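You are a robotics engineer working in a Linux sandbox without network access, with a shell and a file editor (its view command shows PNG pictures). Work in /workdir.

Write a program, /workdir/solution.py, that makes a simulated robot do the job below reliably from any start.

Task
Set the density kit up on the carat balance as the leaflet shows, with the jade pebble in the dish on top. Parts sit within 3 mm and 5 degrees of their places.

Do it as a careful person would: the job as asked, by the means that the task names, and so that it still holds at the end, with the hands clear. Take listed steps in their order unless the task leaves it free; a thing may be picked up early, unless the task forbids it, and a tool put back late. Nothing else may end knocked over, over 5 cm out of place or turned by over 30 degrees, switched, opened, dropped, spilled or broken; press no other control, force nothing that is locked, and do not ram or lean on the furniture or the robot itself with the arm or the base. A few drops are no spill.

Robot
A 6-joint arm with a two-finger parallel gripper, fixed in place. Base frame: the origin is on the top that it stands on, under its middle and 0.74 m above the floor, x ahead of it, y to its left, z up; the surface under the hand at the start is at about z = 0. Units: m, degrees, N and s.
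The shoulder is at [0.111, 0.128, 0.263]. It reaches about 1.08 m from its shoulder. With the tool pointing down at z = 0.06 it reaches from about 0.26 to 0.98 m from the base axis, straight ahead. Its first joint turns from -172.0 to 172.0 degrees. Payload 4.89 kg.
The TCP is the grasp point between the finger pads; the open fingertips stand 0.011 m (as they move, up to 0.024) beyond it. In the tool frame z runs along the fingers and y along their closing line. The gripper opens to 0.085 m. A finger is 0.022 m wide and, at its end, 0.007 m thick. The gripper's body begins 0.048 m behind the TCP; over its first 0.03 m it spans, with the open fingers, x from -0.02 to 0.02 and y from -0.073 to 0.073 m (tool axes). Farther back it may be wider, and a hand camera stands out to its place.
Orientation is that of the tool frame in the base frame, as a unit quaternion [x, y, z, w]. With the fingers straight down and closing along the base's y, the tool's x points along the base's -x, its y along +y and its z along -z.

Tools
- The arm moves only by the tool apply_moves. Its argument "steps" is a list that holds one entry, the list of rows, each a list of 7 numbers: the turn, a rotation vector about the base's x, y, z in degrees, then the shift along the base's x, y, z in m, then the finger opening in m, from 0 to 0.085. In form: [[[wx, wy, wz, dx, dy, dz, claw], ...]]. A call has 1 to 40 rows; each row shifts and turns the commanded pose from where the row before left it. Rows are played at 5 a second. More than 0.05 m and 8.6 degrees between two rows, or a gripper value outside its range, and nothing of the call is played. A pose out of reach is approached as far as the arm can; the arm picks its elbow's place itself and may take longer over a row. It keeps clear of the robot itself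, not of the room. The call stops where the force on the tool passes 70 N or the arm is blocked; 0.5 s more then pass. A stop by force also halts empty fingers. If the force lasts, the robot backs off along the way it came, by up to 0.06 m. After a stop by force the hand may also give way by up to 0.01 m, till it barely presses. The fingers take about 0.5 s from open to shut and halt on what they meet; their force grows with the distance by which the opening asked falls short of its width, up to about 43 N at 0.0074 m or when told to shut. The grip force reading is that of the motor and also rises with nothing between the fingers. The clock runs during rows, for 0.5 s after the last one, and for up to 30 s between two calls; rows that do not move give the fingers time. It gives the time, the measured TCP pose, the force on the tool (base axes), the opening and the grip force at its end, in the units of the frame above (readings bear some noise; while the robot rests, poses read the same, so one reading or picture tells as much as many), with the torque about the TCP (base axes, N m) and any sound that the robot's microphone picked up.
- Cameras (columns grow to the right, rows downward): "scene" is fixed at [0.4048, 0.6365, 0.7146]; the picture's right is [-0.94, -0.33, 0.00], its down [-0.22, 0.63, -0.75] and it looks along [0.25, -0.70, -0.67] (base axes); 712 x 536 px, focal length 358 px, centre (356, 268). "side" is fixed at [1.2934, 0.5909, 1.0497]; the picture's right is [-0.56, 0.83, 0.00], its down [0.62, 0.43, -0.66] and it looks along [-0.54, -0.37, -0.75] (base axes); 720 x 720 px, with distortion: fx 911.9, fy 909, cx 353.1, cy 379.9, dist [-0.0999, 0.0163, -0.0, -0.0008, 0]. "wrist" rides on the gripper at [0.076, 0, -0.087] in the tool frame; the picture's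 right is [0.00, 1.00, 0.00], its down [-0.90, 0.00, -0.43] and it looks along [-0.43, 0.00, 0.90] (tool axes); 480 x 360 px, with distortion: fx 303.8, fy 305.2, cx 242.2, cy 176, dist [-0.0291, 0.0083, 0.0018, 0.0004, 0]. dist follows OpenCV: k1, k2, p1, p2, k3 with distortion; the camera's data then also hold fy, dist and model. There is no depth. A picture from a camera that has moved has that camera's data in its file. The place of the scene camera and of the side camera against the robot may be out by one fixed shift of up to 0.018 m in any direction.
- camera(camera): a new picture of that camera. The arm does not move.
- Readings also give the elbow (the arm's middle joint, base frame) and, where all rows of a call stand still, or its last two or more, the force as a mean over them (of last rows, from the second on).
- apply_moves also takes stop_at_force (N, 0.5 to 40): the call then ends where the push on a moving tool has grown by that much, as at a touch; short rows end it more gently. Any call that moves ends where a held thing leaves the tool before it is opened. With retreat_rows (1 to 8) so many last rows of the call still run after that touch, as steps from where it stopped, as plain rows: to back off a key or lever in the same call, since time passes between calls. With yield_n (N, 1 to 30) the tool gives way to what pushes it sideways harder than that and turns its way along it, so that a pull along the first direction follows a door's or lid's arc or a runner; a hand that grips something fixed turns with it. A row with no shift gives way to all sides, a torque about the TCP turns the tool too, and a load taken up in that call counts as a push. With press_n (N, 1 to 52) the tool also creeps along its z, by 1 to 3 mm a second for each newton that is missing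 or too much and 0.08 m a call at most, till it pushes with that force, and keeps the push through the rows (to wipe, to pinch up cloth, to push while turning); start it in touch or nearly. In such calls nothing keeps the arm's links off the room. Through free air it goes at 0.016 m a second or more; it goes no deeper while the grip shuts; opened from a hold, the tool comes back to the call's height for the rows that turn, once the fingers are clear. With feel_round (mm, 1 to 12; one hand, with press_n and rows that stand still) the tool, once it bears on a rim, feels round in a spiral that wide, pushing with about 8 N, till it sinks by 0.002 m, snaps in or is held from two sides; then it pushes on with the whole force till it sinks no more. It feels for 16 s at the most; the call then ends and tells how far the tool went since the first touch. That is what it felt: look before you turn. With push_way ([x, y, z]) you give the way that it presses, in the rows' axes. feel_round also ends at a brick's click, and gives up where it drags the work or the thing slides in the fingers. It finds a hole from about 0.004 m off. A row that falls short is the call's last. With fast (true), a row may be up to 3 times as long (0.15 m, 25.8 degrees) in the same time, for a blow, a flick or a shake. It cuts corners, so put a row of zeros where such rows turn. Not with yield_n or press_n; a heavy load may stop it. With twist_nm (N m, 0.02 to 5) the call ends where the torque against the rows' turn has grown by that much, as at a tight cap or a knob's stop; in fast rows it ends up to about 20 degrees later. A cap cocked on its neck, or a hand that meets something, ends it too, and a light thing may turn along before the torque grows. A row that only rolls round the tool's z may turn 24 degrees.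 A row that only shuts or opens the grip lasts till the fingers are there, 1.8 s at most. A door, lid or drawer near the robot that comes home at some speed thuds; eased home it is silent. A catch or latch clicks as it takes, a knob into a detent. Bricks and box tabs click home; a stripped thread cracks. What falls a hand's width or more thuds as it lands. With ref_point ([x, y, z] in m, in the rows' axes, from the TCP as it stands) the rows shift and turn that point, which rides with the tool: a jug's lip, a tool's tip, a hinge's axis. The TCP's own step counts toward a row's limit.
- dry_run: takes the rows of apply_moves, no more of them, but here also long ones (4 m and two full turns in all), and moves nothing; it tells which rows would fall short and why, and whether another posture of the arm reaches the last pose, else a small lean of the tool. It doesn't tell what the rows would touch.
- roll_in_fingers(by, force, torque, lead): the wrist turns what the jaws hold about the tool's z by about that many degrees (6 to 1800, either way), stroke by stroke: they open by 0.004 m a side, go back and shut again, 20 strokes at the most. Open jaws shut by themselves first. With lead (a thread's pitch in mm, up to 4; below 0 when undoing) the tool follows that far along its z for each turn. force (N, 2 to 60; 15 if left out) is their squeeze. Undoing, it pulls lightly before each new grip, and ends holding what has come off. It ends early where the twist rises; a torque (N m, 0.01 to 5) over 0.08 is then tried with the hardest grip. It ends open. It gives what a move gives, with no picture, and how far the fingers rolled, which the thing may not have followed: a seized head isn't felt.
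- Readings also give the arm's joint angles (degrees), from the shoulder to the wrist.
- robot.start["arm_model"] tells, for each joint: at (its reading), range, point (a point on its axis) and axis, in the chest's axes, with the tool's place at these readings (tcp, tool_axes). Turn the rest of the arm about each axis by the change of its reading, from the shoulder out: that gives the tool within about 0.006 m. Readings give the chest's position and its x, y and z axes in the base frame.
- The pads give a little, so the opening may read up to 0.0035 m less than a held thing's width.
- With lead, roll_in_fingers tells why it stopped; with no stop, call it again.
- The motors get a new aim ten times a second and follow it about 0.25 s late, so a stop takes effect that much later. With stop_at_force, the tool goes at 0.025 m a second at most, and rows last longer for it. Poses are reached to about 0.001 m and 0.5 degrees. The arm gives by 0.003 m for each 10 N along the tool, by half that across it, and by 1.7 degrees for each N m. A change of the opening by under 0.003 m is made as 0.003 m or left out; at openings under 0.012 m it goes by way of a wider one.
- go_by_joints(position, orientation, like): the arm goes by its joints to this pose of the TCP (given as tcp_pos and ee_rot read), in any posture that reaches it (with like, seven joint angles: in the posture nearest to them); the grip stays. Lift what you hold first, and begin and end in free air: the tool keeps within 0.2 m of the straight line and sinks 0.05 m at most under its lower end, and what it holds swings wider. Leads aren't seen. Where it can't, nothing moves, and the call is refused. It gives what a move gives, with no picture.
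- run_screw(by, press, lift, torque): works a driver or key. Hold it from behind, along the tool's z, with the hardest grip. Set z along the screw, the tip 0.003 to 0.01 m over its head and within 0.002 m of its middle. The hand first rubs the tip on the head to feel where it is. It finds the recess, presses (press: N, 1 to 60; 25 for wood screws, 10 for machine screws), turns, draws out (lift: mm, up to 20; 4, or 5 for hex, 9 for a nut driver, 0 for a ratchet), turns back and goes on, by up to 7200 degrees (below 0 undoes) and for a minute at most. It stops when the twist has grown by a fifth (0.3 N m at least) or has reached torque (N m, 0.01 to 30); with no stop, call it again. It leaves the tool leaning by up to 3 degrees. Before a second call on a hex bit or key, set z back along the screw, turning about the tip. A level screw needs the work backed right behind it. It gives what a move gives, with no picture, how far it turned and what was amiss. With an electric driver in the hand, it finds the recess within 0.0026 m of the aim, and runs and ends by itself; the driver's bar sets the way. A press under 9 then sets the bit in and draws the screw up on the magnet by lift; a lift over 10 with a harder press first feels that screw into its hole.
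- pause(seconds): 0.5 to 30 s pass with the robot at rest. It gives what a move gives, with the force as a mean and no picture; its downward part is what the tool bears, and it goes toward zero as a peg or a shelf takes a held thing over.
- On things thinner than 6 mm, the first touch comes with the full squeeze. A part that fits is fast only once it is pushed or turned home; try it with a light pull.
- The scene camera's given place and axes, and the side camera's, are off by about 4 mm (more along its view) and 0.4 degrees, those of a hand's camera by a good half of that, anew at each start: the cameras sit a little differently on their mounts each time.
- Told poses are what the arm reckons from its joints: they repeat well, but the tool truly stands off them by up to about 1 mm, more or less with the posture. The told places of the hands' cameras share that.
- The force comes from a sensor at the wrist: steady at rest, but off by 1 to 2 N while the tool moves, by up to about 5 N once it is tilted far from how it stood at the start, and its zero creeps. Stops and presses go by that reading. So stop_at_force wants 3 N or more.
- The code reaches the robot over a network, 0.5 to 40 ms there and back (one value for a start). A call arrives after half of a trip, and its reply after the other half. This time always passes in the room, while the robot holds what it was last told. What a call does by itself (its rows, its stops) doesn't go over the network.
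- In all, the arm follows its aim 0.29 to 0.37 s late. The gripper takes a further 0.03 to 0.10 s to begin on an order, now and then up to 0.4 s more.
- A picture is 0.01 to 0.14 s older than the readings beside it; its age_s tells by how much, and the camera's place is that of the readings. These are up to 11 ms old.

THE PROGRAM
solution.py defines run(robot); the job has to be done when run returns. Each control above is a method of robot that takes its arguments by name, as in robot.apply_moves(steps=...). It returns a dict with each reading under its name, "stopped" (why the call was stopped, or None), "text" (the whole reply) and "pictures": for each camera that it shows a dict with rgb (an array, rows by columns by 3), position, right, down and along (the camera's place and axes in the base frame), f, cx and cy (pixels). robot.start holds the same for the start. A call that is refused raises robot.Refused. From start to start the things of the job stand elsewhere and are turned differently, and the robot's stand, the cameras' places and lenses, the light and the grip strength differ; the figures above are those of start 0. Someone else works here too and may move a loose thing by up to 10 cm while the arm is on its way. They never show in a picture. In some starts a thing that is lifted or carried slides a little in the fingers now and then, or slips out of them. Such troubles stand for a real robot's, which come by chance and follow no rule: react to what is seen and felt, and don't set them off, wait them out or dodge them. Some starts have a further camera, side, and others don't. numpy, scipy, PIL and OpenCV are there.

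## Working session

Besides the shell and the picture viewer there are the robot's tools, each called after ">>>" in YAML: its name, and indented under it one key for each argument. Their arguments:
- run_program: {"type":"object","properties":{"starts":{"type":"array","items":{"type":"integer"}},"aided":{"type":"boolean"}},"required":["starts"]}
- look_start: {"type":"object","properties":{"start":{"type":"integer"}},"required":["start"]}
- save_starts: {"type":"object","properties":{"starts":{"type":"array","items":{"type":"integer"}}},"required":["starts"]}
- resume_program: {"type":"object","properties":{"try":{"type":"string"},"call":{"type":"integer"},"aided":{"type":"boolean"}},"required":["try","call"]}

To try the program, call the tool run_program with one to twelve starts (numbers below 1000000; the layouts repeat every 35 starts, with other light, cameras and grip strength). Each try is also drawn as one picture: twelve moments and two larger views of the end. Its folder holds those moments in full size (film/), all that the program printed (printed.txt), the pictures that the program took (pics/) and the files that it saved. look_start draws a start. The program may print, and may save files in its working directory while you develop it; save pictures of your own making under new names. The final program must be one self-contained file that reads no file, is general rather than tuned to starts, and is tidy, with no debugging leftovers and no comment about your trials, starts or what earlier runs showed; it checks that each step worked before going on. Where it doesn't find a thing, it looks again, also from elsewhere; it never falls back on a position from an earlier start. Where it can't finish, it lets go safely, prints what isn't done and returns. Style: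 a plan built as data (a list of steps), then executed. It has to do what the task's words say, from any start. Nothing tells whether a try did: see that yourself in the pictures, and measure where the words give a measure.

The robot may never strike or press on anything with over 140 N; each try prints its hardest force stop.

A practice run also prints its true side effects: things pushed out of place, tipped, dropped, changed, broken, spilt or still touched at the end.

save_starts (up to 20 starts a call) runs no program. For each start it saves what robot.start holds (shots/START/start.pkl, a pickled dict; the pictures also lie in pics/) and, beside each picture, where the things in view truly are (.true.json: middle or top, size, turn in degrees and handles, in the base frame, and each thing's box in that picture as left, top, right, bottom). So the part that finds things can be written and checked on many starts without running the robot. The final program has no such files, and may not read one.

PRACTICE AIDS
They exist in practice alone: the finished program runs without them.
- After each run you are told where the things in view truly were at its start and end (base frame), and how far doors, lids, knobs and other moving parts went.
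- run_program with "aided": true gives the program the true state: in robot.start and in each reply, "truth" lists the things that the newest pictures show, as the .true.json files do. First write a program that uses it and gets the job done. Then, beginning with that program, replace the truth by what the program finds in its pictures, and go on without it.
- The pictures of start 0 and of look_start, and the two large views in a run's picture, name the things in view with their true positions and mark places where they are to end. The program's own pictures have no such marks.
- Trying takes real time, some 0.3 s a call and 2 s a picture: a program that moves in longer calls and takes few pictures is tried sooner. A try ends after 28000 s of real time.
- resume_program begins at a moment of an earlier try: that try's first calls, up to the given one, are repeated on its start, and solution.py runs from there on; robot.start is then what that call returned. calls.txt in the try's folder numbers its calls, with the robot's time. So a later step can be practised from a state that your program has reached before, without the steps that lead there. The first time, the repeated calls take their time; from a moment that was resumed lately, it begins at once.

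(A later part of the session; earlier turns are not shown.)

```bash
cd /workdir && cat src/j_job.py
```

```text
# ---------------------------------------------------------------- doing the job

AS_GRIPPED = np.array([1.5 * MM, 1.0 * MM, 0.1 * MM, 0.2 * DEG, 0.2 * DEG, 0.25 * DEG])
SAGGING = np.array([1.5 * MM, 0.5 * MM, 0.7 * MM, 0.2 * DEG, 1.0 * DEG, 0.15 * DEG])
SLID = np.array([0.004, 0.001, 0.004, 1.0 * DEG, 5 * DEG, 1.5 * DEG])
BEARER = np.array([MM, MM, 0.1 * MM, 0.03 * DEG, 0.03 * DEG, 0.3 * DEG])


def squared_up(before, planned):
    """A part's pose in the tool frame once the pads have centred it and turned its faces flat against them."""
    off = before @ inverse(planned)
    return pose(off[:3, 3] * (1, 0, 1), rotvec(off) * (0, 1, 0)) @ planned


def next_nudge(misses):
    """The sideways offset from the measured seat that is likeliest to go in.

    misses are the offsets, with their heights, at which the part met a rim. Rims are bevelled: deeper means nearer.
    """
    grid = np.stack(np.meshgrid(*[np.linspace(-3, 3, 31) * MM] * 2), -1)
    belief = np.exp(-0.5 * (grid ** 2).sum(2) / (1.1 * MM) ** 2)
    if misses:
        distance = np.linalg.norm(grid[:, :, None] - np.array(misses)[:, :2], axis=3)
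        unexplained = np.array(misses)[:, 2] - np.minimum(distance, 0.0025)
        belief *= (1 - 0.75 * np.exp(-(distance / (1.1 * MM)) ** 4)).prod(2)
        belief *= np.exp(-0.5 * len(misses) * unexplained.var(2) / (0.8 * MM) ** 2)
    return np.r_[grid.reshape(-1, 2)[np.argmax(ndimage.gaussian_filter(belief, 3))], 0]


class Job(Carrier):
    """Moves the parts one by one."""

    def __init__(self, robot, plan):
        super().__init__(robot)
        self.plan = plan
        self.grasp, self.taken_from, self.anchor = None, np.eye(4), np.eye(4)
        self.shoves, self.nudges, self.pushed, self.lag = 0, 0, None, 0.0015

    # ---- taking

    def take(self, step, grip):
        """Grips the part and lifts it a little."""
        name, T = step.part, self.places[step.part]
        way, rise = way_in(name, T, T @ grip.pose), self.rise(name, T)
        self.grip(grip.opening)
        self.go(self.overhead(way[0], rise - (way[0] - way[-1])[2, 3]))
        self.confirm(name)
        self.move(way[0], CARRY)
        T = self.confirm(name)
        way = way_in(name, T, T @ grip.pose)
        self.settle(way[0], tries=1)
        if not self.play(timed(way, NEAR), stop_at_force=5):
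            self.balked.append(way[-1])
            raise Trouble(f'the fingers met something on their way down to the {name}')
        self.settle(T @ grip.pose, tries=2)
        self.grip(grip.width - step.squeeze)
        self.note('gripped', name, None)
        if not -0.006 < self.width - grip.width < 0.006 or self.width < self.claw + 0.0015:
            self.grip(grip.opening)
            self.balked.append(way[-1])
            raise Trouble(f"the jaws didn't close on the {name}")
        self.held, self.grasp, self.held_width, self.taken_from = name, grip, self.width, self.places.pop(name)
        self.in_hand = self.anchor = squared_up(inverse(self.tool) @ T, inverse(grip.pose))
        self.move(shifted(self.tool, UP * 0.015), NEAR / 2)
        self.check_hand()

    def check_hand(self):
        """Makes sure that the part is still in the fingers, and measures how it sits there. Returns the view."""
        if not self.holding():
            raise Trouble(f'the {self.held} is no longer in the fingers')
        view = self.look()
        if self.held != PEBBLE:
            self.measure_in_hand(view)
        return view

    def measure_in_hand(self, view):
        """The anchor is how the part was gripped. It moves only where the picture clearly shows that the part has slid.

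        The bridge is held by one end and sags a little. Seen end-on, the cup doesn't show whether it has tipped.
        """
        name, near = self.held, copy.copy(view)
        near.tool = np.eye(4)
        others = Solids(placed(self.things(kind='blockers'), inverse(view.tool)))
        sags, slack = ((0, 0.8 * DEG, -0.8 * DEG), SAGGING) if name == BRIDGE else ((0,), AS_GRIPPED)
        found = best_of(measure(name, pose(turn=(0, sag, 0)) @ self.anchor, [near], slack, others) for sag in sags)
        self.note('in hand', name, found)
        if found.support < 0.76:
            slides = np.arange(-0.012, 0.0121, 0.004)
            end_on = name == CUP and found.seen < 0.5
            tips, slack = ((0,), SLID * (1, 1, 1, 1, 0.1, 1)) if end_on else (np.arange(-12, 13, 6) * DEG, SLID)
            slid = grope(name, around(self.anchor, slides, (0,), slides + 0.002, tips), [near], slack, others)
            self.note('in hand?', name, slid)
            if slid.support > max(found.support + 0.12, 0.52) and slid.merit > found.merit:
                found, self.anchor = slid, slid.pose
                self.note('event', name, 'slid')
        if found.support > 0.4:
            self.in_hand = found.pose

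    # ---- putting

    def bring(self, place):
        """Moves the held part straight to this pose, if the hand has room there."""
        goal = place @ inverse(self.in_hand)
        if self.arm.clearance(line(self.tool, goal), self.grasp.hand, Solids([TABLE] + self.solids())).min() < -0.002:
            raise Trouble(f'the {self.held} has slid so far that the hand has no room')
        self.move(goal, stop_at_force=8)

    def lower(self, place, force=4):
        """Lowers the held part straight down to the height of this pose. False if it touches before."""
        down = place[2, 3] - (self.tool @ self.in_hand)[2, 3]
        return self.play(timed(line(self.tool, shifted(self.tool, UP * down)), CREEP), stop_at_force=force)

    def aim_at(self, step, target):
        """The target, after the held part and the thing that is to bear it have been measured in one picture."""
        view, T = self.check_hand(), self.places[step.onto]
        found = fit(SHAPES[step.onto], T, [view], BEARER, (4, 3, 2, 1.5, 1.5), self.blockers([step.onto]))
        self.note('target', step.onto, found)
        if found.seen > 0.25 and found.support < 0.3:
            raise Trouble(f"the {step.onto} can't be seen in the same place any more")
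        return found.pose @ inverse(T) @ target if found.seen > 0.1 and found.support > 0.45 else target

    def seat(self, step, target):
        """Lowers the held part onto its seat and lets go; where it meets a rim, tries a little to the side."""
        name, misses = step.part, []
        clear, joint = step.entry + 0.003, (0, 0, step.meets)
        self.carry_over(shifted(target, UP * (step.entry + 0.02)))
        self.aim_at(step, target)
        self.bring(shifted(target, UP * (step.entry + 0.02)))
        self.check_hand()
        while len(misses) < 10:
            self.bring(shifted(target, UP * clear))
            aim = self.aim_at(step, target)
            over = shifted(aim, next_nudge(misses) + UP * clear)
            self.settle(over @ inverse(self.in_hand), carry(self.in_hand, joint))
            self.note('aligned', name, aim)
            for force in (4, 6, 6):
                before = self.tool[2, 3]
                home = self.lower(aim, force)
                self.note('lowered', name, aim)
                height = misfit(name, self.tool @ self.in_hand, aim)[1]
                if home or height < 0.0015 or before - self.tool[2, 3] < 0.0007:
                    break
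            self.check_hand()
            sideways, height, angle = misfit(name, self.tool @ self.in_hand, aim)
            if sideways < 0.003 and height < max(0.002, 0.3 * step.entry) and angle < 4 * DEG:
                return self.release(shifted(aim, -UP * step.drop))
            self.note('event', name, f'not in: {sideways:.4f} {height:.4f} {angle / DEG:.1f}')
            misses.append(carry(self.tool @ self.in_hand, joint) - carry(aim, joint))
            self.move(shifted(self.tool, UP * (clear + 0.001 - min(height, step.entry))), NEAR / 2)
        raise Trouble(f"the {name} doesn't go onto its seat")

    def set_down(self, place):
        """Lays the held part on the table and lets go."""
        self.carry_over(shifted(place, UP * 0.012))
        self.check_hand()
        self.bring(shifted(place, UP * 0.012))
        self.check_hand()
        self.settle(shifted(place, UP * 0.008) @ inverse(self.in_hand), tries=2)
        self.lower(shifted(place, UP * -0.002))
        self.release(place)

    def release(self, T):
        name, self.held = self.held, None
        self.places[name] = T
        self.grip(self.grasp.opening)
        way = way_in(name, T, self.tool)
        self.move(backed(self.tool), NEAR * 0.7)
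        self.ascend(self.raised(self.tool, (way[0] - self.tool)[2, 3] + 0.01))
        self.grip(OPEN)

    # ---- with an empty hand

    def reach_for(self, T, opening, name):
        """Brings the tool, with the jaws at this opening, to 2 cm behind the pose T at a part."""
        if T is None:
            raise Unable(f'there is no room to touch the {name}')
        self.go(self.overhead(backed(T)))
        self.grip(opening)
        self.confirm(name)
        self.move(backed(T), CARRY)
        self.move(between(T, backed(T), 0.5), stop_at_force=5)

    def shove(self, name):
        """Pushes a part that no grip gets at toward the open."""
        self.shoves += 1
        if self.shoves > 6:
            raise Unable(f'there is no room to grip the {name}')
        start, push = self.next_push(name, self.places[name])
        self.note('event', name, f'shove {(inverse(self.bench)[:3, :3] @ push).round(3)}')
        self.reach_for(start, 0.0, name)
        self.move(start, NEAR / 2, stop_at_force=4)
        self.lost.add(name)
        self.move(shifted(start, push), NEAR / 2, stop_at_force=6)
        self.places[name] = shifted(self.places[name], push - 0.006 * unit(push))
        self.move(shifted(self.tool, -0.005 * unit(push)))
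        self.withdraw()

    def feel_cup(self):
        """The two ends of the clear cup look alike, so the shut fingers feel whether its upper end is the open one."""
        T = self.places[CUP]
        upright, upside_down = (T, end_for_end(T)) if T[2, 2] > 0 else (end_for_end(T), T)
        inside = carry(upright, (0, 0, 0.063))
        poses = [tool_pose(inside, yaw, pitch) @ pose((0, 0, -fingertip(0)))
                 for yaw in HEADINGS[::2] for pitch in (0, 20 * DEG, -20 * DEG)]
        goal = self.best_touch(poses, 0.0, CUP)
        self.reach_for(goal, 0.0, CUP)
        is_open = self.play(timed(line(self.tool, goal), 2 * CREEP), stop_at_force=4)
        self.note('event', CUP, f'felt open={is_open} {apart(self.tool, goal)[0]:.4f}')
        self.places[CUP] = upright if is_open else upside_down
        self.move(backed(goal))
        if is_open:
            self.fallen.discard(CUP)
            self.locate(CUP)

    def pebble_offset(self):
        """How far the pebble lies from the middle of the dish and of the pan."""
        return (self.places[PEBBLE] - (self.places[DISH] + self.places[BALANCE]) / 2)[:3, 3] * (1, 1, 0)

    def pebble_off_centre(self):
        """Whether another push is worth it; a little more is put up with after each."""
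        return self.nudges < 8 and np.linalg.norm(self.pebble_offset()) > (1.2 + 0.12 * self.nudges) * MM

    def centre_pebble(self):
        """The fingers don't fit into the dish. One passes just above its rim and pushes the pebble to the middle.

        The pebble rocks back a little after a push; lag makes up for that.
        """
        dish, T, opening, offset = self.places[DISH], self.places[PEBBLE], 0.05, self.pebble_offset()
        if self.pushed is not None:
            self.lag = np.clip(self.lag + 0.7 * offset @ self.pushed, 0, 0.004)
        self.pushed, self.nudges = unit(offset), self.nudges + 1
        heading = np.arctan2(offset[1], offset[0])
        radius = np.hypot(*(PEBBLE_RADII * (np.cos(heading - yaw_of(T)), np.sin(heading - yaw_of(T)))))
        start = np.r_[T[:2, 3], heights(SHAPES[DISH].balls, dish)[1] + 0.0018 + fingertip(opening)]
        start += unit(offset) * (radius - opening / 2 + 0.005)
        end = start - offset - unit(offset) * (0.005 + self.lag)
        start = self.best_touch([tool_pose(start, heading + s * PI / 2) for s in SIDES], opening, PEBBLE)
        self.reach_for(start, opening, PEBBLE)
        self.settle(shifted(start, UP * 0.005), tries=2)
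        self.move(start, 2 * CREEP, stop_at_force=3)
        self.move(shifted(start, end - start[:3, 3]), CREEP, stop_at_force=3)
        self.move(shifted(self.tool, 0.003 * unit(offset)), 2 * CREEP)
        self.move(backed(self.tool))

    # ---- after a trouble

    def withdraw(self):
        """Takes the tool up till the hand is above all that stands near it, and opens it if it is empty."""
        ends, solids = (backed(self.tool), shifted(self.tool, UP * 0.04)), Solids(self.solids())
        back, up = (self.arm.clearance(line(self.tool, B)[1:], self.balls(), solids).min() for B in ends)
        if not self.held and back > up + MM and up < 0.01:
            self.move(ends[0])
        near = [heights(SHAPES[name].balls, T)[1] for name, T in self.places.items()
                if name != LEAFLET and np.linalg.norm((T - self.tool)[:2, 3]) < 0.2]
        self.ascend(self.overhead(self.tool, max(near, default=0) + 0.04 - heights(self.balls(), self.tool)[0]))
        if not self.held:
            self.grip(OPEN)

    def free_hand(self):
        """Gets the hand clear, and sets down what it still holds."""
        self.play([], rest=4)
        if self.held and not self.holding():
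            self.note('event', self.held, f'slipped {(self.tool @ self.in_hand)[:3, 3].round(3)}')
            self.places[self.held] = flat(*carry(self.tool @ self.in_hand, SHAPES[self.held].middle)[:2])
            self.lost.add(self.held)
            self.fallen.add(self.held)
            self.held = None
        self.withdraw()
        if self.held:
            self.check_hand()
            name, T = self.held, self.tool @ self.in_hand
            grips = [Grip(inverse(self.in_hand), self.grasp.width, self.grasp.opening, 0.0, 0.0)]
            for lie in [*stopovers(name, self.taken_from), as_it_lies(name, self.taken_from), as_it_lies(name, T)]:
                move = self.choose(name, T, grips, sum(self.free_spots(name, self.taken_from[:3, 3], lie), []))
                if move:
                    return self.set_down(move.target)
            raise Unable(f'there is no room to set the {name} down')

    def let_go(self):
        """Ends with an empty hand that is clear of everything."""
        for _ in range(3):
            with contextlib.suppress(Trouble, Unable, self.robot.Refused):
                return self.free_hand()
        with contextlib.suppress(Trouble, self.robot.Refused):
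            if self.held:
                on_table = shifted(self.tool, -UP * heights(self.balls(), self.tool)[0])
                self.play(timed(line(self.tool, on_table), NEAR), stop_at_force=4)
                self.release(self.tool @ self.in_hand)

    # ---- the steps

    def move_part(self, step):
        """Takes the part to its seat; if no grip serves for that, to a free spot from where one may."""
        name = step.part
        self.locate(name)
        if self.places[name][2, 2] < STANDING:
            self.fallen.add(name)
        if name == CUP and name in self.fallen and abs(self.places[CUP][2, 2]) > STANDING:
            self.feel_cup()
        if self.on_seat(step, self.places[name]):
            return self.seated.append(name)
        T, may_seat = self.places[name], name != CUP or name not in self.fallen
        move = self.next_move(step, T, EASY, may_seat=may_seat) or self.next_move(step, T, TIGHT, may_seat=may_seat)
        if move is None:
            return self.shove(name)
        self.note('chosen' if move.to_seat else 'event', name, move.grip, '' if move.to_seat else f'regrasp {tilt_of(move.target) / DEG:.0f}')
        self.take(step, move.grip)
        if not move.to_seat:
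            return self.set_down(move.target)
        self.seat(step, move.target)
        self.seated.append(name)
        self.review()

    def review(self):
        """Looks at the parts seated so far from the top down, and strikes off those that aren't on their seats."""
        while self.seated:
            step = self.plan[len(self.seated) - 1]
            if self.is_seated(step, self.look_at(step.part, 3)) is not False:
                return
            self.note('event', step.part, 'not seated')
            self.seated.pop()

    def carry_out(self):
        """Works through the plan. After a trouble, the hand is freed and the parts are checked before it goes on."""
        plan, tries, troubled = self.plan, collections.Counter(), False
        while troubled or len(self.seated) < len(plan) or self.pebble_off_centre():
            step = plan[min(len(self.seated), len(plan) - 1)]
            tries[step.part] += 1
            if tries[step.part] > 30:
                raise Unable(f"the {step.part} doesn't get onto its seat")
            try:
                if troubled:
                    self.free_hand()
                    self.review()
                    troubled = False
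                elif PEBBLE in self.seated:
                    self.centre_pebble()
                    self.review()
                else:
                    self.move_part(step)
            except Trouble as trouble:
                print(f'{trouble}; trying again')
                self.note('trouble', step.part, '')
                troubled = True

    def inspect(self):
        """The steps that a last look from all round doesn't show as done. The upper parts hide much of the lower."""
        views = self.look_round(carry(self.places[BALANCE], (0, 0, 0.13)), 0.3, 4, self.seated)
        return [step for step in self.plan if self.is_seated(step, views, ASKED, DOUBTFUL) is False]


def run(robot):
    job = Job(robot, PLAN)
    try:
        job.survey()
        job.carry_out()
        undone = job.inspect()
    except Exception as reason:
        job.note('error', '', reason)
        print(f'Stopped: {reason}.')
        undone = PLAN[len(job.seated):]
    job.let_go()
    for step in undone:
        print(f'Not done: put {step.words}.')
    if not undone:
        print('The density kit is set up, with the pebble in the dish.')
```

```bash
cd /workdir && cat src/i_ride.py src/i_pick.py
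```

```text
# ---------------------------------------------------------------- carrying

class Relief:
    """A map of how high the things on the table stand."""

    def __init__(self, balls, cell=0.002):
        self.corner, self.cell = balls[:, :2].min(0) - 0.1, cell
        self.map = np.full(self._cells(balls[:, :2].max(0) + 0.1)[::-1], 0.005, np.float32)
        for ball in balls[np.argsort(balls[:, 2] + balls[:, 3])]:
            cv2.circle(self.map, self._cells(ball[:2]).tolist(), round(ball[3] / cell), ball[2] + ball[3], -1)

    def _cells(self, points):
        return np.round((points - self.corner) / self.cell).astype(int)

    def lowest(self, Ts, balls):
        """The tool poses, moved up or down till these tool balls just clear the things."""
        centres, out = balls_at(Ts, balls), Ts.copy()
        cells = np.clip(self._cells(centres[..., :2]), 0, np.array(self.map.shape[::-1]) - 1)
        reach, under = np.ceil(balls[:, 3] / self.cell).astype(int), np.zeros(cells.shape[:2])
        for size in np.unique(reach).tolist():
            wide = cv2.dilate(self.map, cv2.getStructuringElement(cv2.MORPH_ELLIPSE, (2 * size + 1,) * 2))
            under[:, reach == size] = wide[cells[:, reach == size, 1], cells[:, reach == size, 0]]
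        out[:, 2, 3] += (under + balls[:, 3] - centres[..., 2]).max(1)
        return out


def grown(balls, by):
    return balls + (0, 0, 0, by)


def cheapest_way(points, risk, start, goal):
    """The cells of a grid from start to goal along which length times risk adds up to the least; else None."""
    queue, reached = [(0.0, start, [])], set()
    while queue:
        cost, cell, trail = heapq.heappop(queue)
        if cell == goal:
            return trail + [cell]
        if cell not in reached:
            reached.add(cell)
            ranges = [range(max(at - 1, 0), min(at + 2, size)) for at, size in zip(cell, risk.shape)]
            for near in itertools.product(*ranges):
                if near not in reached and np.isfinite(risk[near] + risk[cell]):
                    length = np.linalg.norm(points[near] - points[cell]) + MM
                    heapq.heappush(queue, (cost + length * (risk[near] + risk[cell]), near, trail + [cell]))
    return None


def over_hills(path, slope=1.5):
    """The path raised where needed, so that it climbs and sinks by this slope at most, and a little early."""
    along = np.cumsum([0] + [np.linalg.norm((B - A)[:2, 3]) + 0.08 * apart(A, B)[1] for A, B in zip(path, path[1:])])
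    out = path.copy()
    out[:, 2, 3] = (path[:, 2, 3] - slope * np.maximum(np.abs(along - along[:, None]) - 0.008, 0)).max(1)
    return out


class Carrier(Picker):
    """Carries a part low over the table and away from its edges, so that no harm comes of a fall."""

    def gate(self, B, relief, balls):
        """The lowest pose over the relief from which a straight move, down or between the frame's posts, leads to B."""
        offsets = [(0, 0, 0)] + [(0, side * far, 0) for side in SIDES for far in (0.035, 0.07)]
        offsets = np.array(offsets) @ self.places[BALANCE][:3, :3].T * (1, 1, 0)
        gates = relief.lowest(np.array([shifted(B, offset) for offset in offsets]), balls)
        gates[:, 2, 3] = np.maximum(gates[:, 2, 3], B[2, 3])
        solids = Solids(self.solids())
        for index in np.argsort(gates[:, 2, 3] + 0.5 * np.linalg.norm(offsets, axis=1)):
            if index == 0 or self.arm.clearance(line(gates[index], B), self.balls(), solids).min() > 0.005:
                return gates[index]

    def lanes(self, A, B):
        """A grid round the way from A to B: its size, the cells of A and B, and a function from cells to tool poses."""
        middle = carry(self.in_hand, SHAPES[self.held].middle)
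        start, ahead = carry(A, middle), (carry(B, middle) - carry(A, middle)) * (1, 1, 0)
        count = int(max(np.linalg.norm(ahead) / 0.02, apart(A, B)[1] / (8 * DEG), 4))
        turns = self.arm.turned(A, B, np.linspace(0, 1, 201))

        def poses(cells):
            share, aside = (cells[:, :1] - 4) / count, (cells[:, 1:] - 10) * 0.02
            Ts = np.tile(np.eye(4), (len(cells), 1, 1))
            Ts[:, :3, :3] = turns[np.round(np.interp(share[:, 0], (0.05, 0.8), (0, 200))).astype(int)]
            Ts[:, :3, 3] = start + share * ahead + aside * np.cross(UP, unit(ahead)) - Ts[:, :3, :3] @ middle
            return Ts

        return (count + 9, 21), (4, 10), (4 + count, 10), poses

    def low_way(self, B):
        """A path round and just over the things, from above the tool's pose to near B; else None."""
        load = moved_balls(SHAPES[self.held].balls, self.in_hand)
        balls = grown(self.balls(), 0.011)
        fixed = (BALANCE, *self.seated)
        relief = Relief(np.vstack([grown(moved_balls(SHAPES[name].balls, T), 0 if name in fixed else 0.013)
                                   for name, T in self.places.items()]))
        end = self.gate(B, relief, grown(balls, 0.003))
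        size, first, last, poses = self.lanes(self.tool, end)
        Ts = relief.lowest(poses(np.indices(size).reshape(2, -1).T), grown(balls, 0.003))
        loads = balls_at(Ts, load)[..., :3]
        inside = (TABLE_HALF - np.abs(carry(inverse(self.bench), loads.mean(1))[:, :2] - TABLE_MIDDLE)).min(1)
        risk = (0.03 + loads[..., 2].min(1)) * (1 + 3 * np.exp(-inside / 0.08))
        back = [box(span(2), (-1, CLUTTER), (0, 0.1), self.bench)] + self.room
        room = self.arm.clearance(Ts, self.balls()[::3], Solids(back + self.things(set(self.places) - {LEAFLET})))
        risk = np.where(room > 0.005, risk + 20 * np.maximum(0.025 - room, 0), np.inf).reshape(size)
        solids = Solids([TABLE] + back + self.things())
        for _ in range(6):
            cells = cheapest_way(loads.mean(1).reshape(*size, 3), risk, first, last)
            if cells is None:
                break
            cells = np.repeat(np.array([first, *cells, last], float), 4, axis=0)
            cells = ndimage.gaussian_filter1d(cells, 2.5, 0, mode='nearest', truncate=2.8)
            path = relief.lowest(poses(cells), balls)
            path[[0, -1], 2, 3] = np.maximum(path[[0, -1], 2, 3], (self.tool[2, 3], end[2, 3]))
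            path = over_hills(path)
            tight = self.arm.clearance(path, self.balls(), solids) < 0.005
            if not tight.any():
                return [*path, end] if self.in_reach(line(self.tool, path[0]) + [*path, end]) else None
            risk[tuple(np.round(cells[tight]).astype(int).T)] = np.inf
        return None

    def carry_over(self, place):
        """Takes the held part to where a straight move leads to this pose: the low way, or else over everything."""
        name, B = self.held, place @ inverse(self.in_hand)
        all_known = not self.lost and len(self.places) == len(SHAPES) - 1
        path = self.low_way(B) if all_known else None
        self.note('way', name, 'high' if path is None else f'low {[round(heights(self.balls(), T)[0] * 1000) for T in path[::-8][::-1]]}')
        if path is None:
            self.ascend(self.overhead(self.tool, self.rise(name, self.tool @ self.in_hand)))
            self.go(self.overhead(B, self.rise(name, place)))
        else:
            self.ascend(path[0])
            self.follow([self.tool, *path], CARRY)


# ---------------------------------------------------------------- choosing a grip

DEAD_END = 100.0


@dataclass
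class Move:
    """A grip, and the pose to take the part to."""
    cost: float
    grip: Grip
    target: np.ndarray
    to_seat: bool = False


def backed(tool):
    """The tool pose drawn back along the fingers."""
    return tool @ pose((0, 0, -0.04))


def way_in(name, T, tool):
    """Tool poses from above the part at T down to this one; the last stretch runs along the fingers."""
    back = backed(tool)
    top = shifted(back, UP * max(heights(SHAPES[name].balls, T)[1] + 0.04 - back[2, 3], 0.005))
    return line(top, back) + line(back, tool)[1:]


def lean_cost(grip, T):
    """The cost of the tool's lean for this grip on a part at T; inf if it is too much or the table is in the way."""
    tool = T @ grip.pose
    lean = np.arccos(np.clip(-tool[2, 2], -1, 1))
    if lean > 66 * DEG or abs(tool[2, 1]) > 0.65 or heights(grip.hand, tool)[0] < 0.001:
        return np.inf
    return (lean / (25 * DEG)) ** 2 + 20 * tool[2, 1] ** 2


def grips_for(step, T, manners):
    """The grips that the part at T and the table leave room for, with the tool's lean counted in their cost."""
    grips = [replace(grip, cost=grip.cost + lean_cost(grip, T)) for grip in grips_on(step, T, manners)]
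    return [grip for grip in grips if np.isfinite(grip.cost)
            and SHAPES[step.part].gap(moved_balls(hand_balls(grip.width + 0.004), grip.pose)) > -0.0015]


def free_twist(name, grip):
    """A part's turn on its target: a round one till the jaws close along x, the pebble till the tool is upright."""
    if name == PEBBLE:
        return pose(SHAPES[name].middle, rotvec(TOOL_DOWN @ inverse(grip.pose))) @ pose(-SHAPES[name].middle)
    return flat(yaw=0 if SHAPES[name].period else -np.arctan2(grip.pose[1, 1], grip.pose[0, 1]))


def stopovers(name, T):
    """The ways to lay the part down that bring it nearer to upright than it is at T, the nearest first."""
    shape = SHAPES[name]
    return sorted((lie for lie in shape.lies + shape.tips if tilt_of(lie) < tilt_of(T) - 15 * DEG), key=tilt_of)


def as_it_lies(name, T):
    """The way to lay the part down that is nearest to how it is at T."""
    shape = SHAPES[name]
    same = [lie for lie in shape.lies if abs(tilt_of(lie) - tilt_of(T)) < 15 * DEG
            and (not shape.period or np.abs(lie[2, :3]) @ np.abs(T[2, :3]) > np.cos(15 * DEG))]
    return same[0] if same else shape.laid(T if shape.period else pose(turn=(tilt_of(T), 0, 0)))


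class Picker(Finder):
    """Chooses grips and places that leave room for the hand and the arm."""

    def rise(self, name, T):
        """How far the part at T has to go up to be above the things near it."""
        near = np.vstack([moved_balls(SHAPES[other].balls, P) for other, P in self.places.items()
                          if other not in (name, LEAFLET)])
        near = near[np.linalg.norm(near[:, :2] - carry(T, SHAPES[name].middle)[:2], axis=1) < 0.16]
        needed = (near[:, 2] + near[:, 3]).max(initial=0) + 0.02 - heights(SHAPES[name].balls, T)[0]
        return np.clip(0.03, needed, needed + 0.03)

    def room_cost(self, name, T, grip, solids):
        """The cost of this grip on the part at T, on the way in and straight up with it; inf if there is no room."""
        tool = T @ grip.pose
        way, rise = way_in(name, T, tool)[::-2], UP * self.rise(name, T)
        poses = np.array(way + line(tool, shifted(tool, rise), 0.015)
                         + line(way[-1], shifted(backed(tool), 0.5 * rise), 0.015))
        joints, fine, links, _ = self.arm.solve(poses)
        needed = poses[:, 2, 3] < max(way[-1][2, 3], tool[2, 3] + 0.05) + MM
        if not fine[needed].all() or heights(links[0], np.eye(4))[0] < 0.015:
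            return np.inf
        poses, joints, cramped = poses[fine], joints[fine], 2 * (not fine.all())
        hand = np.vstack([moved_balls(hand_balls(grip.opening), inverse(T) @ step) for step in way])
        if SHAPES[name].gap(hand) < 0.0015 or (gap := self.arm.clearance(poses, grip.hand, solids).min()) < 0.0015:
            return np.inf
        stretch = max(0.0, 1 - joints[:, 2].min() / (35 * DEG))
        roll = max(0.0, np.abs(joints[:, 5]).max() / PI - 0.8)
        return 1.5 * max(0.0, 1 - gap / 0.015) + 2 * stretch + cramped + roll + 1.5 * self.balks(tool)

    def choose(self, name, T, grips, targets):
        """The best move by one of the grips that takes the part from T to one of the targets; else None."""
        options = []
        for grip in grips:
            twist = free_twist(name, grip)
            ends = [(cost, target @ twist) for target in targets
                    if np.isfinite(cost := lean_cost(grip, target @ twist))]
            if ends:
                rolls = self.arm.solve(np.array([T] + [end for _, end in ends]) @ grip.pose)[0][:, 5]
                for (cost, end), roll in zip(ends, rolls[1:]):
                    from_behind = max(0.0, -self.bench[:3, 1] @ end[:3, :3] @ (grip.pose[:3, 3] - SHAPES[name].middle))
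                    options.append(Move(grip.cost + cost + 0.1 * abs(roll - rolls[0]) + 10 * from_behind, grip, end))
        solids, best, known = Solids(self.solids([name])), Move(np.inf, None, None), {}
        for move in sorted(options, key=lambda move: move.cost):
            if move.cost > best.cost - 0.1:
                break
            if move.grip.room_cost is None:
                move.grip.room_cost = self.room_cost(name, T, move.grip, solids)
            move.cost += move.grip.room_cost
            if move.cost < best.cost - 0.1:
                key = (*np.round(move.target @ move.grip.pose, 4).flat, move.grip.opening)
                if key not in known:
                    known[key] = self.room_cost(name, move.target, move.grip, solids)
                move.cost += known[key]
                best = min(best, move, key=lambda move: move.cost)
        return best if best.grip else None

    def seats(self, step):
        """The poses in which the part may be let go over its seat."""
        turns = np.arange(0, 2 * PI - 1e-6, SHAPES[step.part].period or 15 * DEG)
        return [self.places[step.onto] @ flat(z=step.height + step.drop, yaw=turn) for turn in turns]

    def free_spots(self, name, near, lie):
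        """Free spots in easy reach and near this point: for each, the poses of a part that lies as given."""
        grid = np.array([(u, v, 0.02) for u in np.arange(-0.42, 0.43, 0.03) for v in np.arange(-0.12, 0.16, 0.03)])
        grid = carry(self.bench, grid)
        plate, half, _ = PLATE
        room = Solids([(plate, half + 0.1 * UP, False)] + self.things([name])).distance(grid)
        strain = np.maximum(np.abs(np.linalg.norm(grid[:, :2], axis=1) - 0.57) - 0.2, 0)
        worth = np.minimum(room, 0.11) - 0.05 * np.linalg.norm((grid - near)[:, :2], axis=1) - 0.3 * strain
        need = np.linalg.norm(carry(lie, SHAPES[name].edges[:, :3])[:, :2], axis=1).max() + 0.015
        spots = []
        for index in np.argsort(-worth):
            distinct = all(np.linalg.norm(grid[index] - spot) > 0.08 for spot in spots)
            if room[index] > max(need, 0.06) and distinct and len(spots) < 5:
                spots.append(grid[index])
        lies = [lie] if tilt_of(lie) < 0.01 else [lie, SHAPES[name].laid(lie @ flat(yaw=PI))]
        return [[flat(*spot[:2], 0, turn) @ one for one in lies for turn in HEADINGS[::2]] for spot in spots]

    def next_move(self, step, T, manners=EASY, ahead=True, may_seat=True):
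        """The move for the part at T: to its seat, else to a stop on the table; None if no grip serves.

        A stop is chosen, looking one move ahead, so that the part can be brought on from there.
        """
        name, grips = step.part, grips_for(step, T, manners)
        move = may_seat and self.choose(name, T, grips, self.seats(step))
        if move:
            return replace(move, to_seat=True)
        for lie in stopovers(name, T) + [as_it_lies(name, T)] * ahead:
            moves = []
            for poses in self.free_spots(name, T[:3, 3], lie):
                if not ahead and (move := self.choose(name, T, grips, poses)):
                    return move
                for alike in [poses[turn::12] for turn in range(12)] * ahead:
                    if move := self.choose(name, T, grips, alike):
                        onward = self.next_move(step, move.target, ahead=False)
                        moves.append(replace(move, cost=move.cost + (onward.cost if onward else DEAD_END)))
                if any(move.cost < DEAD_END for move in moves):
                    break
            if moves:
                return min(moves, key=lambda move: move.cost)
        return None

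    def best_touch(self, poses, opening, name):
        """Of these tool poses at a part, the one that suits the arm best and that it has room to get to; else None."""
        solids, roll = Solids([TABLE] + self.solids([name])), self.arm.roll(self.tool)
        for T in sorted(poses, key=lambda T: 5 * T[2, 2] + 0.1 * abs(self.arm.roll(T) - roll) + self.balks(T)):
            way = line(T, backed(T)) + line(backed(T), self.overhead(backed(T)))
            if self.arm.clearance(way, hand_balls(opening), solids).min() > MM:
                return T
        return None

    def pushes(self, name, T):
        """The shifts by which the part at T can slide freely, those first that bring it farthest into the open."""
        body, middle = moved_balls(SHAPES[name].balls, T), carry(T, SHAPES[name].middle)
        solids, options = Solids(STAND + self.solids([name])), []
        for heading, far in itertools.product(HEADINGS, (0.03, 0.06, 0.09)):
            push = carry(flat(yaw=yaw_of(self.bench) + heading), (far, 0, 0))
            gaps = solids.gaps(np.array([body + (*share * push[:2], 0.002, 0) for share in np.linspace(0, 1, 10)]))
            headroom = solids.distance(np.array([(*(middle + push)[:2], 0.12)]))[0]
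            if gaps.min() > min(gaps[0], 0) - MM and CLUTTER < carry(inverse(self.bench), middle + push)[1] < 0.22:
                options.append((min(gaps[-1], 0.04) + min(headroom, 0.12) - 0.1 * far, push))
        return [push for _, push in sorted(options, key=lambda option: -option[0])]

    def next_push(self, name, T):
        """The best push that the tips of the shut fingers have room to give the part at T: its start and its shift."""
        shape, hand, solids = SHAPES[name], hand_balls(0.0), Solids([TABLE] + self.solids([name]))
        body, middle = moved_balls(shape.balls, T), carry(T, shape.middle)
        for push in self.pushes(name, T):
            behind = ((middle - body[:, :3]) @ unit(push) + body[:, 3]).max() + 0.015
            tip = np.r_[(middle - behind * unit(push))[:2], heights(shape.balls, T)[0] + 0.01]
            starts = [tool_pose(tip, yaw, pitch) @ pose((0, 0, -fingertip(0)))
                      for yaw in HEADINGS for pitch in np.arange(-45, 46, 15) * DEG]
            starts = [start for start in starts if shape.gap(moved_balls(hand, inverse(T) @ start)) > MM
                      and self.arm.clearance(line(start, shifted(start, push), 0.015), hand, solids).min() > MM]
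            if (start := self.best_touch(starts, 0.0, name)) is not None:
                return start, push
        raise Unable(f'there is no room to grip the {name}, or to push it into the open')
```

```bash
cd /workdir && cat src/f_rig.py src/g_plan.py
```

```text
# ---------------------------------------------------------------- moving and looking

TABLE = box(span(2), span(2), (-0.1, 0))
TRAVEL, CARRY, NEAR, CREEP = 0.04, 0.022, 0.005, 0.0006
MARGIN = 0.022


def told_pose(reply):
    return pose(reply['tcp_pos'], Rotation.from_quat(reply['ee_rot']).as_rotvec())


def apart(A, B):
    """The distance and the angle between two poses."""
    return np.linalg.norm(A[:3, 3] - B[:3, 3]), np.linalg.norm(rotvec(A[:3, :3] @ B[:3, :3].T))


def heights(balls, T):
    """The lowest and the highest point of the balls at pose T."""
    z = carry(T, balls[:, :3])[:, 2]
    return (z - balls[:, 3]).min(), (z + balls[:, 3]).max()


class Rig:
    """The robot, with what it knows of the things round it. Speeds are in metres a row."""

    def __init__(self, robot):
        self.robot, self.arm = robot, Arm(robot.start)
        self.tool, self.width, self.claw = told_pose(robot.start), robot.start['gripper_width'], OPEN
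        self.told_mount = inverse(self.tool) @ camera_pose(robot.start['pictures']['wrist'])
        self.mount = self.told_mount.copy()
        self.room, self.unseen, self.places, self.seated = [], [], {}, []
        self.held, self.held_width, self.in_hand = None, 0.0, np.eye(4)
        self.stopped, self.balked = None, []

    def holding(self):
        return self.width > max(self.held_width - 0.004, (self.held_width + self.claw) / 2)

    def things(self, without=(), kind='solids'):
        return [solid for name, T in self.places.items() if name not in without
                for solid in placed(getattr(SHAPES[name], kind), T)]

    def solids(self, without=()):
        return self.room + self.unseen + self.things(without)

    def roof(self):
        """The height of the tallest loose thing. The hand travels above it, as such things may get moved."""
        loose = {FRAME, REST} - {self.held, *self.seated}
        return max(heights(SHAPES[name].balls, np.eye(4))[1] for name in loose)

    def obstacles(self):
        return Solids([box(span(2), span(2), (-0.1, self.roof()))] + self.solids())

    def blockers(self, without=()):
        load = placed(SHAPES[self.held].blockers, self.tool @ self.in_hand) if self.held not in (None, *without) else []
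        return Solids(STAND + load + self.things(without, 'blockers'))

    def balls(self):
        hand = hand_balls(np.clip(self.width, 0, OPEN))
        return np.vstack([hand, moved_balls(SHAPES[self.held].balls, self.in_hand)]) if self.held else hand

    def rows(self, chain):
        return [[*rotvec(B[:3, :3] @ A[:3, :3].T) / DEG, *(B[:3, 3] - A[:3, 3]), self.claw]
                for A, B in zip(chain, chain[1:])]

    def in_reach(self, path):
        """Whether the joints follow the path without a jump, and the robot's own dry run finds nothing in their way."""
        if np.abs(np.diff(self.arm.solve(np.array([self.tool, *path]))[0][:, [0, 5]], axis=0)).max() > 30 * DEG:
            return False
        chain = [self.tool] + list(path)[::-1 - len(path) // 38][::-1]
        with contextlib.suppress(self.robot.Refused):
            return 'would fall short' not in self.robot.dry_run(steps=[np.array(self.rows(chain)).tolist()])
        return False

    def play(self, poses, rest=2, **options):
        """Sends one row a pose, then rows that stand still. True if nothing stopped them."""
        chain = [self.tool]
        for T in poses:
            chain += line(chain[-1], T, 0.048, 8.4 * DEG)[1:]
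        rows = self.rows(chain) + [[0] * 6 + [self.claw]] * rest
        for part in np.array_split(np.array(rows, float), 1 + (len(rows) - 1) // 40):
            reply = self.robot.apply_moves(steps=[part.tolist()], **options)
            self.tool, self.width, self.stopped = told_pose(reply), reply['gripper_width'], reply['stopped']
            self.note('reply', part, reply)
            if self.stopped:
                return False
        return True

    def follow(self, path, speed, **options):
        if not self.play(timed(path, speed), **options) or apart(self.tool, path[-1])[0] > 0.008:
            if not self.held or self.holding():
                self.balked.append(path[-1])
            raise Trouble(f"the arm stopped on its way ({self.stopped or 'it fell short of its aim'})")

    def balks(self, T):
        """How often the arm has failed to get to a pose like this one."""
        return sum(np.linalg.norm((T - old)[:2, 3]) < 0.06 and apart(T, old)[1] < 20 * DEG for old in self.balked)

    def move(self, B, speed=NEAR, **options):
        self.follow(line(self.tool, B), speed, **options)

    def settle(self, B, point=(0, 0, 0), tries=8):
        """Brings the tool to B more closely than one move does; this point of the tool counts most."""
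        for attempt in range(tries):
            error = carry(B, point) - carry(self.tool, point)
            turned = apart(self.tool, B)[1] > (0.3 + 0.1 * attempt) * DEG
            if np.linalg.norm(error * (1, 1, 0.3)) < (0.4 + 0.05 * attempt) * MM and not turned:
                break
            goal = B if turned else shifted(self.tool, error)
            self.play([between(self.tool, goal, share) for share in (0.5, 1)])

    def grip(self, opening):
        self.claw = float(np.clip(opening, 0, OPEN))
        self.play([], rest=5)

    def raised(self, T, rise):
        """The tool pose that much above T, or as far above it as the arm reaches."""
        column = np.array([shifted(T, UP * h) for h in np.linspace(0, max(rise, 0), 20)])
        return column[np.logical_and.accumulate(self.arm.solve(column[1:])[1]).sum()]

    def overhead(self, T, rise=0.0):
        """The tool pose from which to travel: above T by this rise at least, and clear of the roof."""
        return self.raised(T, max(rise, self.roof() + MARGIN + 0.002 - heights(self.balls(), T)[0]))

    def ascend(self, B):
        if B[2, 3] > self.tool[2, 3] + 0.003:
            self.move(B, CARRY / 2 if self.held else CARRY)

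    def way(self, B):
        """The lowest path to B that keeps the margin from the obstacles, or failing that half of it; else None.

        Near the two ends, it need not be clearer than they are, and it may lead out of a cramped posture.
        """
        A, balls, solids = self.tool, self.balls(), self.obstacles()
        ends = self.arm.clearance([A, B], balls, solids, excused=True)
        lowest = min(self.arm.wrist(A)[2], self.arm.wrist(B)[2])
        manners = (False, True) if max(A[2, 2], B[2, 2]) > -np.cos(20 * DEG) else (False,)
        levels = [None, *np.arange(lowest, 0.85, 0.02)]
        for upright, share, inner, height in itertools.product(manners, (1.0, 0.5), (0.0, 0.4), levels):
            path = np.array(line(A, B) if height is None else self.arm.route(A, B, height, inner, upright))
            from_ends = [np.linalg.norm((path - end)[:, :2, 3], axis=1) for end in (A, B)]
            wanted = np.min([min(gap - MM, share * gap) + 0.15 * far for gap, far in zip(ends, from_ends)], 0)
            wanted = np.minimum(wanted, share * MARGIN)
            fine = self.arm.solve(path)[1]
            leaving = ~np.logical_or.accumulate(fine) & (np.linalg.norm((path - A)[:, :3, 3], axis=1) < 0.15)
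            if len(path) > 1 and fine[-1] and (fine | leaving).all() and all(
                    (self.arm.clearance(path[first::4], balls, solids, excused=True) >= wanted[first::4]).all()
                    for first in (2, 0, 1, 3) if first < len(path)) and self.in_reach(path):
                return path
        return None

    def travel(self, B):
        """Takes the tool to B over everything in between. False if there is no free way."""
        self.ascend(self.overhead(self.tool))
        path = self.way(B)
        if path is not None:
            self.follow(path, CARRY if self.held else TRAVEL)
        return path is not None

    def go(self, B):
        if not self.travel(B):
            self.balked.append(B)
            raise Trouble('no free way was found for the arm')

    def look(self):
        picture = self.robot.camera(camera='wrist')['pictures']['wrist']
        self.tool[:3, :3] = (camera_pose(picture) @ inverse(self.told_mount))[:3, :3]
        view = View(picture, self.tool.copy(), self.mount, np.clip(self.width, 0, OPEN))
        view.cover(self.arm.solve(self.tool[None])[3][0])
        return view

    def look_round(self, points, distance, count, without=(), taken=()):
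        """Views of the points from so many sides, clear of the things in between and unlike those taken."""
        points = np.atleast_2d(points)
        target = points.mean(0)
        gaze = self.mount[:3, :3] @ unit(np.array([0, -0.08, 1]))
        poses = []
        for yaw, pitch, far in itertools.product(HEADINGS[::2], (0, 15 * DEG, -15 * DEG), (1, 1.25, 1.45, 1.7)):
            T = tool_pose((0, 0, 0), yaw, pitch)
            poses.append((shifted(T, target - T[:3, :3] @ (far * distance * gaze + self.mount[:3, 3])), far, pitch))
        stack = np.array([T for T, _, _ in poses])
        eyes = (stack @ self.mount)[:, :3, 3]
        blockers, rolls = self.blockers(without), self.arm.solve(stack)[0][:, 5]
        merit = np.array([-3 * blockers.hide(eye, points).mean() - 1.5 * (far - 1) - 0.5 * abs(pitch)
                          - 2 * self.balks(T) for eye, (T, far, pitch) in zip(eyes, poses)])
        merit[self.arm.clearance(stack, self.balls(), self.obstacles()) < 0.02] = -np.inf
        views = []
        while len(views) < count and np.isfinite(merit).any():
            unlike = [np.linalg.norm(unit(eyes - target) - unit(view.eye - target), axis=1)
                      for view in (*taken, *views)]
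            turn = np.abs(rolls - self.arm.roll(self.tool))
            best = np.argmax(merit - 0.15 * turn + 2 * np.min([np.full(len(eyes), 0.6), *unlike], 0))
            merit[best] = -np.inf
            if self.travel(stack[best]):
                views.append(self.look())
        return views

    def note(self, *what):
        pass


# ---------------------------------------------------------------- the plan

@dataclass(frozen=True)
class Site:
    """A place where a part can be gripped, in its own frame.

    across is the heading of the closing line, bite how far the fingertips pass the point.
    """
    point: tuple
    across: float
    width: float
    bite: float
    cost: float = 0.0


@dataclass(frozen=True)
class Step:
    """Puts a part onto another, with its origin at this height on the other's axis.

    entry is how far above its seat the part meets its pins, slots or rim, and meets at what height of its own.
    squeeze is how far the jaws are told to close beyond its width, drop from how high it is let go.
    """
    words: str
    part: str
    onto: str
    height: float
    entry: float
    sites: list
    meets: float = 0.0
    squeeze: float = 0.008
    drop: float = 0.0006


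def all_round(height, width, bite, cost=lambda across: 0.0):
    return [Site((0, 0, height), across, width, bite, cost(across)) for across in HEADINGS[:12]]


PLAN = [
    Step("the frame onto the pan's pins", FRAME, BALANCE, PAN_TOP, 0.013,
         [Site((s * 0.0538, 0, 0.112), 0, 0.0078, 0.014) for s in SIDES]
         + [Site((s * 0.0538, 0, z), 0, 0.0078, 0.004, 1 + 10 * z) for s in SIDES for z in (0.05, 0.08, 0.112)]
         + [Site((s * 0.0538, 0, 0.112), PI / 2, 0.0134, 0.014, 0.6) for s in SIDES]
         + [Site((s * 0.0538, 0, z), PI / 2, 0.0134, 0.008, 1 + 10 * z) for s in SIDES for z in (0.05, 0.08)]),
    Step('the bridge into the two slots', BRIDGE, BALANCE, PLATE_TOP, 0.006,
         [Site((0, s * 0.035, 0.026), 0, 0.0576, bite, cost) for s in SIDES for bite, cost in ((0.011, 0), (0.005, 1))]
         + [Site((x, s * 0.047, 0.01), PI / 2, 0.0054, 0.004, 3.0) for x in span(0.025) for s in SIDES]),
    Step("the cup into the bridge's ring", CUP, BRIDGE, 0.031, 0.005,
         all_round(0.057, 0.051, 0.013) + all_round(0.018, 0.05, 0.011, lambda across: 1.0), squeeze=0.003),
    Step("the hanger onto the frame's pins", HANGER, FRAME, 0.0426, 0.014,
         [Site((x, 0, 0.093), PI / 2, 0.018, 0.009, 20 * abs(x))
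          for x in (0, -0.02, 0.02, -0.036, 0.036, -0.052, 0.052)]
         + [Site((0, 0, z), 0, 0.006, 0.006, cost) for z, cost in ((0.068, 1.0), (0.059, 1.5))]
         + [Site((0, 0, 0.0042), 0, 0.032, 0.004, 2.0)], meets=BAR_UNDER),
    Step("the dish onto the hanger's pin", DISH, HANGER, BAR_TOP, 0.008,
         all_round(0.017, 0.0458, 0.009) + all_round(0, 0.026, 0.006, lambda across: 0.5)),
    Step('the pebble into the dish', PEBBLE, DISH, DISH_FLOOR, 0.0,
         all_round(0.009, 0.024, 0.005, lambda across: abs(np.cos(across)))
         + all_round(0.009, 0.024, 0.0025, lambda across: 1 + abs(np.cos(across))), squeeze=0.012, drop=0.0066),
]


def level_of(step):
    """The height of the step's seat above the table."""
    return step.height + sum(level_of(below) for below in PLAN if below.part == step.onto)


@dataclass
class Grip:
    """The tool's pose on a part, in the part's frame, and the jaws' opening before and on it."""
    pose: np.ndarray
    width: float
    opening: float
    cost: float
    room_cost: float = None

    def hand(self):
        """Balls that cover the hand with the jaws open, and its fingers when they are on the part."""
        shut = hand_balls(self.width)
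        return np.vstack([hand_balls(self.opening), shut[shut[:, 2] > -0.02]])


EASY = [(0.026, None), (0.012, None)]
TIGHT = [(0.008, aside) for aside in (-0.007, 0.0, 0.007)]


def grips_on(step, T, manners):
    """The grips that the part's sites offer as it stands or lies at pose T.

    manners are pairs: how much wider than the part the jaws open, and how far they sit aside (None: as the lean asks).
    """
    pitches = np.arange(-60, 61, 15) * DEG
    for site, side, pitch, (room, aside) in itertools.product(step.sites, (0, PI), pitches, manners):
        closing = T[:3, :3] @ (np.cos(site.across + side), np.sin(site.across + side), 0)
        if abs(closing[2]) > 0.62:
            continue
        heading = np.arctan2(closing[1], closing[0]) - PI / 2
        tool = flat(*carry(T, site.point), heading) @ pose(turn=(np.arcsin(closing[2]), 0, 0))
        tool = tool @ tool_pose((0, 0, 0), 0, pitch)
        if aside is None:
            aside = max(0.011 - site.bite, 0) * np.clip(pitch / (30 * DEG), -1, 1)
        tool = tool @ pose((aside, 0, site.bite - fingertip(site.width)))
        hides_seat = carry(inverse(tool) @ T, SHAPES[step.part].middle)[0] > 0.025
        cost = site.cost + 0.4 * (room < 0.02) + 1.0 * hides_seat
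        yield Grip(inverse(T) @ tool, site.width, min(site.width + room, OPEN), cost)
```

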